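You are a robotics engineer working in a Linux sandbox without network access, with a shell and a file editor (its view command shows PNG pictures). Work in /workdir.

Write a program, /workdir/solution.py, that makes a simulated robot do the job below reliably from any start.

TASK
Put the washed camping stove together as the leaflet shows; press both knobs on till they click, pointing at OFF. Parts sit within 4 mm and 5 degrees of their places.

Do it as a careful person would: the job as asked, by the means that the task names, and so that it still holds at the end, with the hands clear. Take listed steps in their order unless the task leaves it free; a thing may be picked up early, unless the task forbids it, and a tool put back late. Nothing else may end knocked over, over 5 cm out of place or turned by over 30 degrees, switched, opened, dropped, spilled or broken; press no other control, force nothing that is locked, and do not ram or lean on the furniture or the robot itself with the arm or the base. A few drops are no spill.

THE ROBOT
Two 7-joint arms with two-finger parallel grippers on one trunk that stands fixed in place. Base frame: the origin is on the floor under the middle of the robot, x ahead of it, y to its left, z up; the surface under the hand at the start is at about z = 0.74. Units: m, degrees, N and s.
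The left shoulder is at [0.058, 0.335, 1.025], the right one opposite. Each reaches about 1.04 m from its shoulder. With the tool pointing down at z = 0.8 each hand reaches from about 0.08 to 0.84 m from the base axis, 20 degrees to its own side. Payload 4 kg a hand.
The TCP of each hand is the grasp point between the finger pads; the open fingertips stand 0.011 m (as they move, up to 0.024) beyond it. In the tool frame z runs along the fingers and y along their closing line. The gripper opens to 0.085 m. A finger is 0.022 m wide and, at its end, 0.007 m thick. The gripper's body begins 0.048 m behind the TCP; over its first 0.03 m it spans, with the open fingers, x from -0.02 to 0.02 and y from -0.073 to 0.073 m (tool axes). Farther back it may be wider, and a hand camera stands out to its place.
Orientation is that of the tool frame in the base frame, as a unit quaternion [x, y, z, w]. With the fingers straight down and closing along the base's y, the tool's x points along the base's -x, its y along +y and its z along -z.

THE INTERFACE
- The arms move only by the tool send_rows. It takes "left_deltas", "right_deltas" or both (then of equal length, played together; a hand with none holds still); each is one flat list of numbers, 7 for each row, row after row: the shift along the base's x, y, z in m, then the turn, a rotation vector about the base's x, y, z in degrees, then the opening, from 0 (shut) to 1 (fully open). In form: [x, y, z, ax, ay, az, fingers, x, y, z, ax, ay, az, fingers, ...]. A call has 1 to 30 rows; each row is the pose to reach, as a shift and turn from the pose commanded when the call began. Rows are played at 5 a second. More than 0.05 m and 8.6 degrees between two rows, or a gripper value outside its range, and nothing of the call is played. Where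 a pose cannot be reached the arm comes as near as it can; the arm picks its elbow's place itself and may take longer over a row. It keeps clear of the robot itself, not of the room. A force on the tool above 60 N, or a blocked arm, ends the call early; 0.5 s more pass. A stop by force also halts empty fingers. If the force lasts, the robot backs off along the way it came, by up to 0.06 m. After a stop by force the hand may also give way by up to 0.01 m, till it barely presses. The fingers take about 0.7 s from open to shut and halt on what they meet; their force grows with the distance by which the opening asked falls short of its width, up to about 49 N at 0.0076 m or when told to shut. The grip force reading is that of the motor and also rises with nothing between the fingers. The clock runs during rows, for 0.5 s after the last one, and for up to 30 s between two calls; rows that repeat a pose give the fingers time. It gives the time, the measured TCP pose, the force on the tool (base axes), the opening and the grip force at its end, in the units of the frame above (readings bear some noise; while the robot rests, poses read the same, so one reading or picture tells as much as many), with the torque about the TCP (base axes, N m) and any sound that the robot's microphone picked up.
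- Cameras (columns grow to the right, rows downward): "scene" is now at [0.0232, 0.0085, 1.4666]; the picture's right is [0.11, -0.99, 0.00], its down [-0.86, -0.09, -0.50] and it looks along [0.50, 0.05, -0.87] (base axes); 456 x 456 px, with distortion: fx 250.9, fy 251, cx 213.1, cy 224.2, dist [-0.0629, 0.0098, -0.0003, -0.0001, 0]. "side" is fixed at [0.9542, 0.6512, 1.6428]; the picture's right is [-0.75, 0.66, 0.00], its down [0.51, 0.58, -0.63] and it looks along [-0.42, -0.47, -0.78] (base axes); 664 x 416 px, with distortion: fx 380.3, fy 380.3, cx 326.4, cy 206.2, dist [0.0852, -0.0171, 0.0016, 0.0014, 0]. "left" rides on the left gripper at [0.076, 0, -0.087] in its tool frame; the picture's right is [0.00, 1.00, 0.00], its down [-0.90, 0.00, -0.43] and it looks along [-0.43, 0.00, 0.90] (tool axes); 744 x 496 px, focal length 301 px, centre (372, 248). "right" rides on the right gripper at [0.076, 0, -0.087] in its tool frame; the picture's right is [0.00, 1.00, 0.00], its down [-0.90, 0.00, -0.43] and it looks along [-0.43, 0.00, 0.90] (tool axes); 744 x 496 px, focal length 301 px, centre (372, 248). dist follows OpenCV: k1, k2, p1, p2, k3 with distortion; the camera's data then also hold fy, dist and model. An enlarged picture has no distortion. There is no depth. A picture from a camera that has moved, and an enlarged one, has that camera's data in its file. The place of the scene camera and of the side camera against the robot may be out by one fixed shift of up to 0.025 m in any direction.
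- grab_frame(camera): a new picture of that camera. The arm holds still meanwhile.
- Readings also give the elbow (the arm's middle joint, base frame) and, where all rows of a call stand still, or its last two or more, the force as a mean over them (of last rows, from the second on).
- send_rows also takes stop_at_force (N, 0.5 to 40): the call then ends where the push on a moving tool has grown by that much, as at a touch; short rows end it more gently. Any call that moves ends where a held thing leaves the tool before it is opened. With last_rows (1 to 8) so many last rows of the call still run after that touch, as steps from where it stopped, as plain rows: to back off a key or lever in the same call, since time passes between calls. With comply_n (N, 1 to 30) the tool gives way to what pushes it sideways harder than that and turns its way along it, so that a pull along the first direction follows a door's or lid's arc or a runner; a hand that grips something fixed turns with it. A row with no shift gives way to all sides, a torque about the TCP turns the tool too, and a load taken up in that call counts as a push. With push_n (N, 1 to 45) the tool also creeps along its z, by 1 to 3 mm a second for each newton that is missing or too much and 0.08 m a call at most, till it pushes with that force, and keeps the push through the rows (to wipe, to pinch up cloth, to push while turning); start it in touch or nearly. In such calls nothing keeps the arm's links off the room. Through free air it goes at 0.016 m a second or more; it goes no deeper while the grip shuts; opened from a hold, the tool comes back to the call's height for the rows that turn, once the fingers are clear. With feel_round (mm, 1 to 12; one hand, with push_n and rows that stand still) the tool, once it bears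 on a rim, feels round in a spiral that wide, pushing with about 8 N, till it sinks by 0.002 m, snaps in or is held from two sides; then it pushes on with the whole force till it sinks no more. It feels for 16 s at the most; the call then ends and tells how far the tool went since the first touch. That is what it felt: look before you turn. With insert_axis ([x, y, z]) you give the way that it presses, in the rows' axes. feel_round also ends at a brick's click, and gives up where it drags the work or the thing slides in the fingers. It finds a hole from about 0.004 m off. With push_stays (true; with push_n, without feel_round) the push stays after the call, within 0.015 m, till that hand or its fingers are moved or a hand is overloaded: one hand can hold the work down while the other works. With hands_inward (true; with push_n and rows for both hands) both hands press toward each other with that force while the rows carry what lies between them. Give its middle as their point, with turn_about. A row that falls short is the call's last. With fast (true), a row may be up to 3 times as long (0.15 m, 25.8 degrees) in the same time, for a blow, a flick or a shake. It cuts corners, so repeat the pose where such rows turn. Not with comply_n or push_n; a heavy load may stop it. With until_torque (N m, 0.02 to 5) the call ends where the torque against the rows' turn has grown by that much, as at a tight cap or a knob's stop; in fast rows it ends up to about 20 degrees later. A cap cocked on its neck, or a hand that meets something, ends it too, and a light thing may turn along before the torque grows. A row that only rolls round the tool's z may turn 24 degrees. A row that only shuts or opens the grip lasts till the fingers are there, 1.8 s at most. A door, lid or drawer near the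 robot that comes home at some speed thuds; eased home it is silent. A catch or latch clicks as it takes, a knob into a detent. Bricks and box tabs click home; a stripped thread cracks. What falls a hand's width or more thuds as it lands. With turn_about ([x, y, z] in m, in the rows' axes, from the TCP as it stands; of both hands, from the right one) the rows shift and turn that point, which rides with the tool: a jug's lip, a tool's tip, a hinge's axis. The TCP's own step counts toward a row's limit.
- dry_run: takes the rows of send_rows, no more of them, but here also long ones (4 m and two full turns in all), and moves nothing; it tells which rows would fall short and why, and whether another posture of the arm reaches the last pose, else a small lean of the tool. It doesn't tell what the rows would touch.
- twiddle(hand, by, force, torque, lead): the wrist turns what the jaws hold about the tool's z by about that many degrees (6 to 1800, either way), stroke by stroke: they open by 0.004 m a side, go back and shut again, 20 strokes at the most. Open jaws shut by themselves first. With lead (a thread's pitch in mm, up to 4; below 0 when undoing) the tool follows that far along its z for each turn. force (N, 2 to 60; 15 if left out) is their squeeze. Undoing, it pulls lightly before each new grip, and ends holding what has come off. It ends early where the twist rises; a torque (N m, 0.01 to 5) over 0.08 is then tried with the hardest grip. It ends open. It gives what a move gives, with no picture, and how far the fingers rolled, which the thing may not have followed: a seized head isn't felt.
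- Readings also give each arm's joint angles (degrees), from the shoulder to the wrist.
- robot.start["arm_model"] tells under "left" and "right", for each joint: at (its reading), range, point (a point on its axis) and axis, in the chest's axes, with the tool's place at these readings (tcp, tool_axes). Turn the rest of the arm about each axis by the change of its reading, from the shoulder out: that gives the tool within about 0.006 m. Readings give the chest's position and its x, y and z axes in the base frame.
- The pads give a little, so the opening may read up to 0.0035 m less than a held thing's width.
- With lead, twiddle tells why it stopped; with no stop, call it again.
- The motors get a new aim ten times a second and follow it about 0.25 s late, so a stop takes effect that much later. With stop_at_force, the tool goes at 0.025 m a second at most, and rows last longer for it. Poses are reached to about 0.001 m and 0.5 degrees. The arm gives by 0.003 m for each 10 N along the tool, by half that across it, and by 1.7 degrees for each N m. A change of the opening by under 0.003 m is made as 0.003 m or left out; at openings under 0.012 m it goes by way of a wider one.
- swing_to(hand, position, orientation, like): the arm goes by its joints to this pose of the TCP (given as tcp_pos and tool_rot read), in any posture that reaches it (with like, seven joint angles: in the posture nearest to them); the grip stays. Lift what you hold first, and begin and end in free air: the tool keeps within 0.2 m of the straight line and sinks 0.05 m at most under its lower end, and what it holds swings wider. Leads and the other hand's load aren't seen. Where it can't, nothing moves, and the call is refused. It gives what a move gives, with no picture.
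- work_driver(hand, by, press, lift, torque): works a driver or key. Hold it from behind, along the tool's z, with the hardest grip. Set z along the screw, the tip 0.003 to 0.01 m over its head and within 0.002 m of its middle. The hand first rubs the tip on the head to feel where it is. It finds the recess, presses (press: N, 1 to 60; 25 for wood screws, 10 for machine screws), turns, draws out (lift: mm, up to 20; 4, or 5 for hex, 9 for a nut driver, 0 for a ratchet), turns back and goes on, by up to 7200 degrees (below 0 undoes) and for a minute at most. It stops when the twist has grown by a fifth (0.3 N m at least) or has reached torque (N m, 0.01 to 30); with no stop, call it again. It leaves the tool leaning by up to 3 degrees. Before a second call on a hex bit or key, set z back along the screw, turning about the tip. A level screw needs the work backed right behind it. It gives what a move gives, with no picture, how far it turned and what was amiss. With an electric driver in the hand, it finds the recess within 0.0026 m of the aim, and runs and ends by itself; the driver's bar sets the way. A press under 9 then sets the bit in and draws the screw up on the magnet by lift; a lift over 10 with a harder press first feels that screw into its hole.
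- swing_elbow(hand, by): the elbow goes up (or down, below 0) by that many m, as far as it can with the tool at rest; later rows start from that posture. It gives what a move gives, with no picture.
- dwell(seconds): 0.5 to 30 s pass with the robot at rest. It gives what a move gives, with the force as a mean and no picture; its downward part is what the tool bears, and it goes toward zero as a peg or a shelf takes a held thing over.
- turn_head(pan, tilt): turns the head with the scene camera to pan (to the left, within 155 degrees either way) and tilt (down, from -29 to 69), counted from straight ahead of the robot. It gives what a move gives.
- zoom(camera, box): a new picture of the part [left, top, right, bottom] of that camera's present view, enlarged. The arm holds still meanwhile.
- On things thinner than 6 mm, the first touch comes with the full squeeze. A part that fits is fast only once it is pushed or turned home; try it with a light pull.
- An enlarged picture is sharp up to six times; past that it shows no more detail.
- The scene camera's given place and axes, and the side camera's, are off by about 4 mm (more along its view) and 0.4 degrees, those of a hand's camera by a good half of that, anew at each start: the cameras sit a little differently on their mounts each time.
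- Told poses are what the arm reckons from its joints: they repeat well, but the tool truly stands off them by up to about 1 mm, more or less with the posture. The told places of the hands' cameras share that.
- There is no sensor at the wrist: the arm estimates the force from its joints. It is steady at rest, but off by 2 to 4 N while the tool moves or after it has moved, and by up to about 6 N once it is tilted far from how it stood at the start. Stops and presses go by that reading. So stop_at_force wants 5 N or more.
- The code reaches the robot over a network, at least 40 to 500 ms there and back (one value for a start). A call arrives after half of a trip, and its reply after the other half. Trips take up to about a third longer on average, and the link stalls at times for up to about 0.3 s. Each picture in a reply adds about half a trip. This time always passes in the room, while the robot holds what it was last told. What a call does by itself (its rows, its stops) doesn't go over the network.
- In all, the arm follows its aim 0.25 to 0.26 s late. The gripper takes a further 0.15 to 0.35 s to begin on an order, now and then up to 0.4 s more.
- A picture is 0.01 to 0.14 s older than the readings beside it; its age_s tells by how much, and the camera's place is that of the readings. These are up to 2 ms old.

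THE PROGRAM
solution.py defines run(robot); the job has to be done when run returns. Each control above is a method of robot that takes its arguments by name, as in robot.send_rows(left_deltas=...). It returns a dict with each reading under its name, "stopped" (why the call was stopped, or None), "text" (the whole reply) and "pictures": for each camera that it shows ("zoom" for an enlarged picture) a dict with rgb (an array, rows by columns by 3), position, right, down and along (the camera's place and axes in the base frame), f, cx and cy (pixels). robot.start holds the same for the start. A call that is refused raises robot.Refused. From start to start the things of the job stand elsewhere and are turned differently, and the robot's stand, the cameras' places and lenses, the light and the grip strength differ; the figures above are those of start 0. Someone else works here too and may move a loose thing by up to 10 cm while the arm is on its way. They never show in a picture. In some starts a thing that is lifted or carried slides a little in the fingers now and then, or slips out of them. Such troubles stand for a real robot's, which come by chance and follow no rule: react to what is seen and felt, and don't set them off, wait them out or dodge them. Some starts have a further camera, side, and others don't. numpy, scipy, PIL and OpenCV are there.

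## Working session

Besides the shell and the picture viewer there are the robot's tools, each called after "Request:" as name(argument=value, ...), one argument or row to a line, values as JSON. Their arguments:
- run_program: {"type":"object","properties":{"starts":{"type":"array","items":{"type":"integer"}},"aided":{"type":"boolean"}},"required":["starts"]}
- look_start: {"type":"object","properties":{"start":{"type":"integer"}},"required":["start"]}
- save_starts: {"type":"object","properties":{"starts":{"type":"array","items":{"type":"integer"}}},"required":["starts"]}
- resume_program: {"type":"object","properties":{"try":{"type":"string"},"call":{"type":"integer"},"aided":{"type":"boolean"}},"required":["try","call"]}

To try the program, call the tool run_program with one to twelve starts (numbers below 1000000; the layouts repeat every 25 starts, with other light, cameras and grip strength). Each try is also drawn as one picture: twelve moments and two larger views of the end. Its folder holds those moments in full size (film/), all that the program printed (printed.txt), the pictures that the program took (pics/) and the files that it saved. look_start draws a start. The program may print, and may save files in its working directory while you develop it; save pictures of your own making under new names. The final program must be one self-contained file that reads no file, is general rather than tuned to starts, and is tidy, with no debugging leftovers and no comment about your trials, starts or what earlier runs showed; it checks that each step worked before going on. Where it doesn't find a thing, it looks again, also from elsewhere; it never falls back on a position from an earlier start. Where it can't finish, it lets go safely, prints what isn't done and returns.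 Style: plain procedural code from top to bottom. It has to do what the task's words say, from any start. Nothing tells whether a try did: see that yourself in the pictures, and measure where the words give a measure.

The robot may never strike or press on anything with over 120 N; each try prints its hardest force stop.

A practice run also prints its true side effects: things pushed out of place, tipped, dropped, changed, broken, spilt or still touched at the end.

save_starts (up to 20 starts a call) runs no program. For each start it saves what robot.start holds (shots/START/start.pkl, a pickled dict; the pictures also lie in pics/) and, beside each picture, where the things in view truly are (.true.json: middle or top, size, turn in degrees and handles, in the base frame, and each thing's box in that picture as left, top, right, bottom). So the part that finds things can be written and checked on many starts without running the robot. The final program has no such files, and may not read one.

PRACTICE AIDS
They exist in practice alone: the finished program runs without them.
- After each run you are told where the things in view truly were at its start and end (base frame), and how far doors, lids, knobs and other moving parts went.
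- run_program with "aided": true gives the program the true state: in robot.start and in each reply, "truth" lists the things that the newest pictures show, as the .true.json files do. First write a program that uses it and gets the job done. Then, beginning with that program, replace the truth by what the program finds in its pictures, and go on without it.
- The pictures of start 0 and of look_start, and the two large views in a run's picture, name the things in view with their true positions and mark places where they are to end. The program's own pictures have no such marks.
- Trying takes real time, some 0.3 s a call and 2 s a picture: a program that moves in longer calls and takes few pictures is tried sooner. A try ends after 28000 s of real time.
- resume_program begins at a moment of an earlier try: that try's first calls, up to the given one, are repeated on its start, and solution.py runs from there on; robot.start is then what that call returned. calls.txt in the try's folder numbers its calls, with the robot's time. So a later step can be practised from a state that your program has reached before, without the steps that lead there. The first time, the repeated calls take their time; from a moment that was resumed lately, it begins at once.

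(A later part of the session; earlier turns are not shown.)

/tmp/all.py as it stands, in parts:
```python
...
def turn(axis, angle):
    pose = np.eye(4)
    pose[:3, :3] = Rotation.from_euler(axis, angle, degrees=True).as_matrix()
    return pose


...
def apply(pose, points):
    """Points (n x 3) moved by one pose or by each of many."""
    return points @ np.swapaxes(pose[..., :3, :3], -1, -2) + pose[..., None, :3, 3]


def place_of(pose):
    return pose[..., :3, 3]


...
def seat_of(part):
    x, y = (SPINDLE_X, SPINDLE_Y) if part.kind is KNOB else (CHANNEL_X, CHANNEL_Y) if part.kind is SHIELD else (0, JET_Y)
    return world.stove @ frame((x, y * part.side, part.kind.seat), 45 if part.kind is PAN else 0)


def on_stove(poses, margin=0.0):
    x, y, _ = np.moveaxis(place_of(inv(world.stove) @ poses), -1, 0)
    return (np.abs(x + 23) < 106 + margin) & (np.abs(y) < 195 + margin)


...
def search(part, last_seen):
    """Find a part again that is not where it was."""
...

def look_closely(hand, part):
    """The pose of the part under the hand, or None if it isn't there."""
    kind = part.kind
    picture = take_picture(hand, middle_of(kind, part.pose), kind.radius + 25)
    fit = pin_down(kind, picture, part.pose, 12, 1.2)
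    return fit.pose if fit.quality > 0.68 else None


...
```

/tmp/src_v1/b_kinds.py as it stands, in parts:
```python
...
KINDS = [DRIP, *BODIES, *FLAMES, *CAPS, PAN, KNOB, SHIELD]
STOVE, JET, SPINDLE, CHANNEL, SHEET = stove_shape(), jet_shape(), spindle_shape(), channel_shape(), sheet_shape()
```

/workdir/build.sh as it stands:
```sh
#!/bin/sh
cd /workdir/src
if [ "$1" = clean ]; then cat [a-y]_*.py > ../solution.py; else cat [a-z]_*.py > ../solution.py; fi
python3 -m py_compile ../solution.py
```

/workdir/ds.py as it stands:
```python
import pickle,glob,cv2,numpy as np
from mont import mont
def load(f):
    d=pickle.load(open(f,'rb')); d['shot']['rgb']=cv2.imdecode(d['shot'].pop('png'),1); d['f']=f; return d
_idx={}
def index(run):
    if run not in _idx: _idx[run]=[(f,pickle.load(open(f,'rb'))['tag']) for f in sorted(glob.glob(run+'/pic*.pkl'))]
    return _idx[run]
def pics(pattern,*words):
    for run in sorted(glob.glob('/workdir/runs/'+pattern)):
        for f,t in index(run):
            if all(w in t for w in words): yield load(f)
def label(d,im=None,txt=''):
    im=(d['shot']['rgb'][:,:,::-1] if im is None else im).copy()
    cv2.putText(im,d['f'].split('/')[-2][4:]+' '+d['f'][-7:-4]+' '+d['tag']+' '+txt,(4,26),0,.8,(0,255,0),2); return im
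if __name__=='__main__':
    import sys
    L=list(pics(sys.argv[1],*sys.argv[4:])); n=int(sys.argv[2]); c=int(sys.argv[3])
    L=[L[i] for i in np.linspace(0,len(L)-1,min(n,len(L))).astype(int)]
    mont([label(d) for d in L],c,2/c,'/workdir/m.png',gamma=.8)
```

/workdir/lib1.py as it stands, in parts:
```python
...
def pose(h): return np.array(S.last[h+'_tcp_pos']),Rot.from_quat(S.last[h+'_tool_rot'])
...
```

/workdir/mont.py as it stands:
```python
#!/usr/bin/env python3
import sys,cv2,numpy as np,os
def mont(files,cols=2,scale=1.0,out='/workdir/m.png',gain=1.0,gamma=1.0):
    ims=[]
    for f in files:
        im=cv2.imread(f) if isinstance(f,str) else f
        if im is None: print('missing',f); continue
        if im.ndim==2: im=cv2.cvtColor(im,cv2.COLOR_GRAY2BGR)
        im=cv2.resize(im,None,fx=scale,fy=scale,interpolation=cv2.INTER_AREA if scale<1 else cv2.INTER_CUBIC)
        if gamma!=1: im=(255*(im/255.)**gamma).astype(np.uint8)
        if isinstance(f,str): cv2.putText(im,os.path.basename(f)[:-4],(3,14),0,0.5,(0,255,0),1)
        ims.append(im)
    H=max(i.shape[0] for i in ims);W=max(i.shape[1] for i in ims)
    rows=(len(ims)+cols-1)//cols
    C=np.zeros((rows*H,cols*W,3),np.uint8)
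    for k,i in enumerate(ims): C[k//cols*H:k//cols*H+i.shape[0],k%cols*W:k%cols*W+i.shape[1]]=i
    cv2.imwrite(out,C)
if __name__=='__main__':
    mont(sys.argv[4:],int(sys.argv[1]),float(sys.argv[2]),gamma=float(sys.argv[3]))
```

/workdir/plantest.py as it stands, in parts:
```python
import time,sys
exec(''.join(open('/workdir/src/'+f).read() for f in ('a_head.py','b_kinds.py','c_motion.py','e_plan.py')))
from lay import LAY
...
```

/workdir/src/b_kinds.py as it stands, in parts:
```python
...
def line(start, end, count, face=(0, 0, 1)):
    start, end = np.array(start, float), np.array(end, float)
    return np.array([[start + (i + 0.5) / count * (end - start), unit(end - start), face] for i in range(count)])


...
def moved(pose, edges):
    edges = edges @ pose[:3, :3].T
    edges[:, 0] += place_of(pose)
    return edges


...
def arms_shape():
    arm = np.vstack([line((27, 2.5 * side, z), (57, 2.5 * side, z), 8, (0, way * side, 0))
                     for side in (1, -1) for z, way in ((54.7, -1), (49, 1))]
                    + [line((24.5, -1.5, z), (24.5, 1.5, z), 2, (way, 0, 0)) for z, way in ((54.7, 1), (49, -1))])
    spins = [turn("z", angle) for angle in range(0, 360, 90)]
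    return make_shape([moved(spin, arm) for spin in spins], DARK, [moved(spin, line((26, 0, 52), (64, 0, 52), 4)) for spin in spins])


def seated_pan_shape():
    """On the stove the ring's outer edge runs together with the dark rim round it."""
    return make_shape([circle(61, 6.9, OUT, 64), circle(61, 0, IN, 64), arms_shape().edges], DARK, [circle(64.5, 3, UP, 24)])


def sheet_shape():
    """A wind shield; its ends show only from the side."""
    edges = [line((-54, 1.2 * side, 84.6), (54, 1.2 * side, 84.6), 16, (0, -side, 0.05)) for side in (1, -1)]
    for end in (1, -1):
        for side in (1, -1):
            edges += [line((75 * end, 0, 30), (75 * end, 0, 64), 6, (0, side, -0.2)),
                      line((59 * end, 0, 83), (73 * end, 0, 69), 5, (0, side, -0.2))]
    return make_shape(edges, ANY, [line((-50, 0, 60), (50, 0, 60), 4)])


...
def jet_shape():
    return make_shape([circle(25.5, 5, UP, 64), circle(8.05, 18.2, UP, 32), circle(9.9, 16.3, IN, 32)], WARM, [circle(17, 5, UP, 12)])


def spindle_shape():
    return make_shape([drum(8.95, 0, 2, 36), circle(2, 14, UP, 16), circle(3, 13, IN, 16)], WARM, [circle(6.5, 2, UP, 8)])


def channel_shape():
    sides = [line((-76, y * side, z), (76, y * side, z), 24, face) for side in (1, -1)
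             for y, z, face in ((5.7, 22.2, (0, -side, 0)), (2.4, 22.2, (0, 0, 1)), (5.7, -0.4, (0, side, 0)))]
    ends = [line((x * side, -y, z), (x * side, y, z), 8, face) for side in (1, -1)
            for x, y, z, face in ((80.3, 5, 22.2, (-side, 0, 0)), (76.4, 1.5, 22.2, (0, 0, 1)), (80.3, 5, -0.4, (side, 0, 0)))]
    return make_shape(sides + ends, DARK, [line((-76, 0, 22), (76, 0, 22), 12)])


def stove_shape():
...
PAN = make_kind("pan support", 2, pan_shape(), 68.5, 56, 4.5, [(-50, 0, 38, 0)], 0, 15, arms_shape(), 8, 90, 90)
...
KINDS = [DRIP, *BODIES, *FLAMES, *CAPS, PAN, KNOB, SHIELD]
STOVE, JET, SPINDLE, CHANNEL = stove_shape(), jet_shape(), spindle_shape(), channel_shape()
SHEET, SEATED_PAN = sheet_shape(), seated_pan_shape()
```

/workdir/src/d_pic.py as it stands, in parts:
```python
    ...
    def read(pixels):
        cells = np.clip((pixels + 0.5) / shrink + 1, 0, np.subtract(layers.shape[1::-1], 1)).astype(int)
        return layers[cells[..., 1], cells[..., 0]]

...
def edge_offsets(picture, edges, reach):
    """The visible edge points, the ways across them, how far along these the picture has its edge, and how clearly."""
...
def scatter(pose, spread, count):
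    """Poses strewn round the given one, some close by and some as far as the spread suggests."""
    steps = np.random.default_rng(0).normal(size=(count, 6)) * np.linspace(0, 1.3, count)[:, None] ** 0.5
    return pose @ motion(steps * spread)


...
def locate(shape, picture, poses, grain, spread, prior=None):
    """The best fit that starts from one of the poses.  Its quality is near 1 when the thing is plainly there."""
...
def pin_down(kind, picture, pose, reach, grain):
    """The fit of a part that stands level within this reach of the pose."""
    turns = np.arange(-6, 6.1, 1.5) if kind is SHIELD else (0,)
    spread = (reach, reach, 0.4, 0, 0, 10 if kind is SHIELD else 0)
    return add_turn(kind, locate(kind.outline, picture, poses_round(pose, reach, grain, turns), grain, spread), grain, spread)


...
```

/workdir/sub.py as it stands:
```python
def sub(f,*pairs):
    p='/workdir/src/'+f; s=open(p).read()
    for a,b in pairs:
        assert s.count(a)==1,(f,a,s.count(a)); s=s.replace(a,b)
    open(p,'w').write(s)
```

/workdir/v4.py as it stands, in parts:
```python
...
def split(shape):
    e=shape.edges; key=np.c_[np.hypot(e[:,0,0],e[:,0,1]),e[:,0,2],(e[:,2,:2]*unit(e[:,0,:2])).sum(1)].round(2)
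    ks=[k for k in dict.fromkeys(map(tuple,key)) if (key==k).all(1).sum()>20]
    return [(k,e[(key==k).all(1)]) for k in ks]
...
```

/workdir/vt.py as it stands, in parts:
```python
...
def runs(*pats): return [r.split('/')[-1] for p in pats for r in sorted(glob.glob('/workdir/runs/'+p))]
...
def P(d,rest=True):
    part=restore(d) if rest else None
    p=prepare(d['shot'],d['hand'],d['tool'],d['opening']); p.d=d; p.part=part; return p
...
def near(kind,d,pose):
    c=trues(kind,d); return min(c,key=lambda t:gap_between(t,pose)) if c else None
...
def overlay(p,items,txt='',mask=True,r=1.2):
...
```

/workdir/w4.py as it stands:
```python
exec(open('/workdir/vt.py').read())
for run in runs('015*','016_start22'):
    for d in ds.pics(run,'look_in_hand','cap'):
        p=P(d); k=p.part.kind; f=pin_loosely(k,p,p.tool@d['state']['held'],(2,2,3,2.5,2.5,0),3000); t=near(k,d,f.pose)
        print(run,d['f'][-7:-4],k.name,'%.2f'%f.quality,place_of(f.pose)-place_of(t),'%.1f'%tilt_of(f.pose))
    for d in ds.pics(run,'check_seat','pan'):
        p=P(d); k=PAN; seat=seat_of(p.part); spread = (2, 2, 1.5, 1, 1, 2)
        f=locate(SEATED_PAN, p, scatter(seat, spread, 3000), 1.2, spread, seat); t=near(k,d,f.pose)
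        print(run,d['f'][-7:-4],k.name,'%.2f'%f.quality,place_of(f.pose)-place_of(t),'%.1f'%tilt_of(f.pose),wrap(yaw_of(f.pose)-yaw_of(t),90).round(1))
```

```bash
cd /workdir && cat > w3.py <<'EOF'
exec(open('/workdir/vt.py').read())
def D(run,n): return ds.load('/workdir/runs/%s/pic%03d.pkl'%(run,n))
ims=[]
for run,n in (('015_start0',53),('015_start2',61)):
    d=D(run,n); p=P(d); seat=seat_of(p.part); spread = (2, 2, 1.5, 1, 1, 2)
    f=locate(SEATED_PAN, p, scatter(seat, spread, 3000), 1.2, spread, seat); t=near(PAN,d,f.pose)
    im=overlay(p,[(SEATED_PAN,f.pose),(SEATED_PAN,t)],r=.7); ims.append(im[:400,150:600])
mont(ims,2,2.0)
EOF
python3 w3.py
```

```text
(no output)
```

View /workdir/m.png

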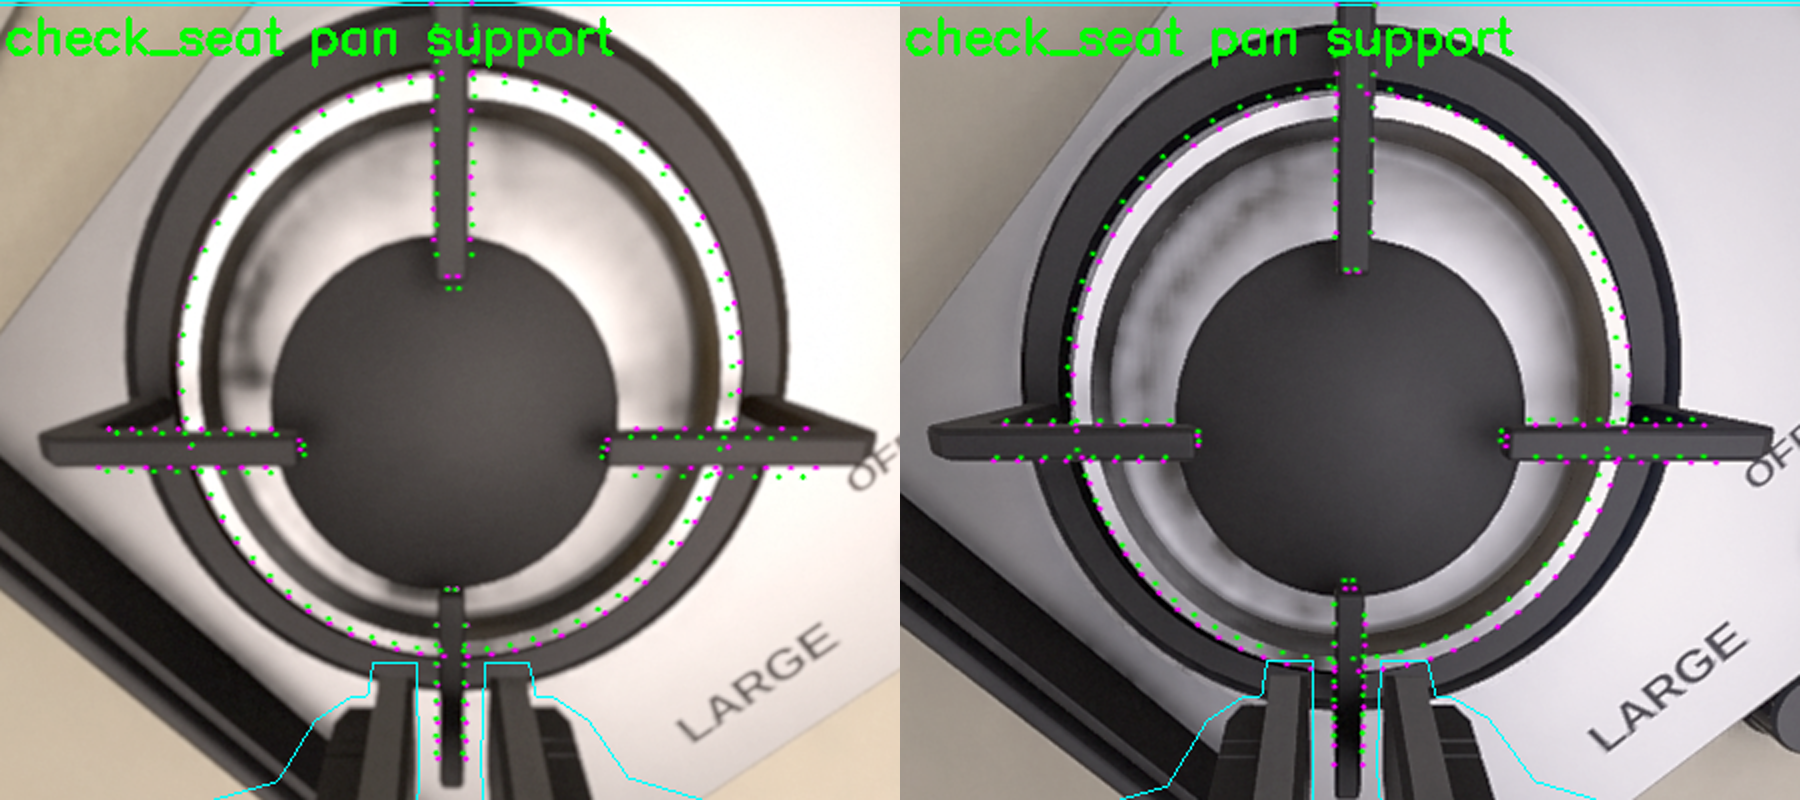

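```bash
cd /workdir && cat > w5.py <<'EOF'
exec(open('/workdir/vt.py').read())
R=[];ims=[]
for run in runs('015*','016_start22'):
    for d in ds.pics(run,'look_closely','pan'):
        p=P(d)
        if on_stove(p.part.pose): continue
        f=pin_down(PAN,p,p.part.pose,12,1.2)
        cs=[moved(turn('z',a),line((65,-1.5,54.7),(65,1.5,54.7),4)) for a in range(0,360,90)]
        o=[]
        for c in cs:
            e=moved(f.pose,c); pts,ac,off,tr,_=edge_offsets(p,e,2.5)
            if len(pts):
                q=pts+ac*off[:,None]; eye=place_of(p.pose); z=f.pose[2,3]+54.7
                q=eye+(q-eye)*((z-eye[2])/(q[:,2]-eye[2]))[:,None]
                o.append((np.median(norm(q[:,:2]-f.pose[:2,3],axis=1)).round(1),apply(inv(f.pose@turn('z',90*len(o))),eye[None])[0,0].round(),tr.mean().round(1)))
            else: o.append(None)
        print(run,[tuple(map(float,x)) if x else None for x in o]); ims.append(overlay(p,[(PAN.shape,f.pose)]))
mont(ims[:2],2,1.2)
EOF
python3 w5.py
```

```text
015_start0 [None, (65.4, 2.0, 1.0), (64.4, -28.0, 1.0), (65.3, -2.0, 1.0)]
015_start0 [None, (65.4, 0.0, 1.0), (64.4, -25.0, 1.0), (65.3, -0.0, 1.0)]
015_start1 [(65.1, -26.0, 1.0), (65.9, -0.0, 1.0), (66.7, 26.0, 1.0), (65.8, 0.0, 1.0)]
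015_start1 [(65.3, -14.0, 1.0), (65.7, 2.0, 1.0), (66.1, 14.0, 1.0), (65.7, -2.0, 1.0)]
015_start1 [(65.3, -14.0, 1.0), (65.8, 3.0, 1.0), (66.1, 14.0, 1.0), (65.6, -3.0, 1.0)]
015_start2 [None, (65.9, 3.0, 1.0), (65.5, -4.0, 1.0), (65.5, -3.0, 1.0)]
015_start2 [None, (65.9, 5.0, 1.0), (64.9, -16.0, 1.0), (65.3, -5.0, 1.0)]
015_start2 [None, (65.6, 3.0, 1.0), (64.5, -25.0, 1.0), (65.4, -3.0, 1.0)]
015_start2 [None, (65.5, 2.0, 1.0), (64.6, -26.0, 1.0), (65.4, -2.0, 1.0)]
016_start22 [None, (65.5, 2.0, 1.0), (64.5, -26.0, 1.0), (65.4, -2.0, 1.0)]
016_start22 [None, (65.5, 2.0, 1.0), (64.5, -24.0, 1.0), (65.2, -2.0, 1.0)]
```

View /workdir/m.png

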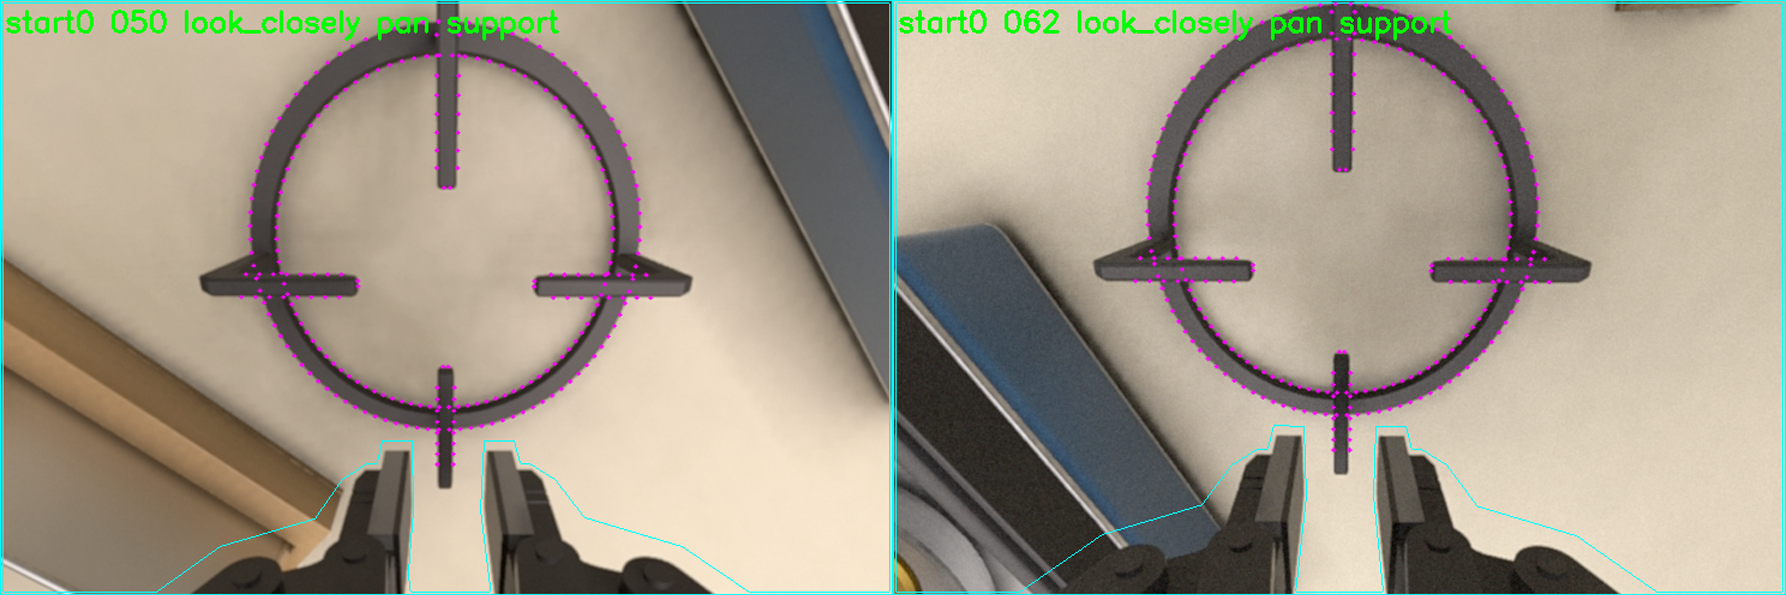

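```bash
cd /workdir && python3 - <<'EOF'
from sub import sub
s=open('/workdir/src/b_kinds.py').read()
a=s.index('def seated_pan_shape'); b=s.index('def sheet_shape')
sub('b_kinds.py',(s[a:b],''),
('''1.5, z), 2, (way, 0, 0)) for z, way in ((54.7, 1), (49, -1))])''','''1.5, z), 3, (way, 0, 0)) for z, way in ((54.7, 1), (49, -1))]
                    + [line((68, -1.2, 49.7), (68, 1.2, 49.7), 5, (-1, 0, 0))])'''),
('STOVE, JET, SPINDLE, CHANNEL = stove_shape(), jet_shape(), spindle_shape(), channel_shape()\nSHEET, SEATED_PAN = sheet_shape(), seated_pan_shape()',
'STOVE, JET, SPINDLE, CHANNEL, SHEET = stove_shape(), jet_shape(), spindle_shape(), channel_shape(), sheet_shape()'))
sub('g_job.py',('SEATED_PAN','PAN.marks'))
EOF
sed -i 's/SEATED_PAN/PAN.marks/' w4.py; python3 w4.py | grep pan
```

```text
015_start0 053 pan support 0.74 [ 0.9 -0.7 -0.1] 0.0 0.5
015_start0 057 pan support 0.74 [ 0.4  0.4 -0.4] 0.1 0.6
015_start0 061 pan support 0.70 [ 0.7  0.5 -0.3] 0.1 0.5
015_start0 065 pan support 0.83 [-0.5  1.  -0.5] 0.3 0.2
015_start0 069 pan support 0.77 [-0.3 -0.1 -0.2] 0.2 0.6
015_start1 049 pan support 0.77 [-0.2 -0.1 -0. ] 0.1 -0.5
015_start1 055 pan support 0.82 [-0.1 -0.8 -0. ] 0.1 0.0
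015_start2 061 pan support 0.86 [-0.7  0.3  0.1] 0.2 -0.1
015_start2 065 pan support 0.78 [-0.2  0.2  0. ] 0.1 0.2
015_start2 071 pan support 0.88 [-0.9  0.4  0. ] 0.1 -0.1
016_start22 049 pan support 0.77 [-0.2 -0.2  0.6] 0.1 -0.1
016_start22 053 pan support 0.82 [-0.1 -1.2 -0.1] 0.1 0.0
```

```bash
cd /workdir && cat > rep.py <<'EOF'
import sys,glob,re,numpy as np
"""anomalies in logs"""
for run in [r for p in sys.argv[1:] for r in sorted(glob.glob('/workdir/runs/'+p))]:
    L=open(run+'/log.txt').read().split('\n'); print('#####',run.split('/')[-1],[l for l in L if l.startswith('END')])
    cur='';seen=set()
    for l in L:
        bad=False
        if l.startswith('=='):
            cur=l.split(' t=')[0][3:]; bad=float((re.findall(r'cost ([\d.]+)',l) or [99])[0])>8; n=0
            if bad: print('  ',l)
            continue
        q=re.search(r'q(-?[\d.]+)',l); q=float(q.group(1)) if q else 1
        e=re.search(r"err \[([^\]]*)\]",l); e=np.array(e.group(1).split(),float) if e else np.zeros(3)
        w=l.split()
        if not w or w[0] in('END','stove') or l.startswith('The stove'): continue
        if w[0]=='calib': bad=q<.8
        elif w[0]=='found': bad='MISSING' in l or 'found #013' not in l; l=l[:70] if 'MISSING' not in l else l
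        elif w[0]=='low': bad=q<.74 or np.abs(e).max()>1.7
        elif w[0]=='hand':
            v=np.array(re.search(r"\[([^\]]*)\]",l).group(1).split(),float)
            bad='shield' not in cur and (q<.6 or np.abs(e).max()>1.9 or np.abs(v[:5]).max()>2.2)
        elif w[0]=='seat':
            v=np.array(re.search(r"\[([^\]]*)\]",l).group(1).split(),float); bad=q<.75 or np.abs(v).max()>2.7
        elif w[0]=='check': bad=q<.65 or 'BAD' in l or np.abs(e).max()>2.2
        elif w[0]=='down':
            v=np.array(re.search(r"\[([^\]]*)\]",l).group(1).split(),float); bad=abs(v[2])>1.6 or w[2]=='take'
        elif w[0]=='pressed': bad=False
        elif w[0]=='[heard:': bad='snap' not in l or 'press_knob' not in l
        elif w[0]=='STOPPED': bad=True; l=l.replace('; the commanded pose is now the measured one','').replace('stopped in ','').replace('the held thing ','')
        else: bad='held thing' not in l
        if bad: print('  ',''.join(x[0] for x in cur.replace('(','').split()),l.strip().replace('array','')[:170])
EOF
./build.sh
```

```text
(no output)
```

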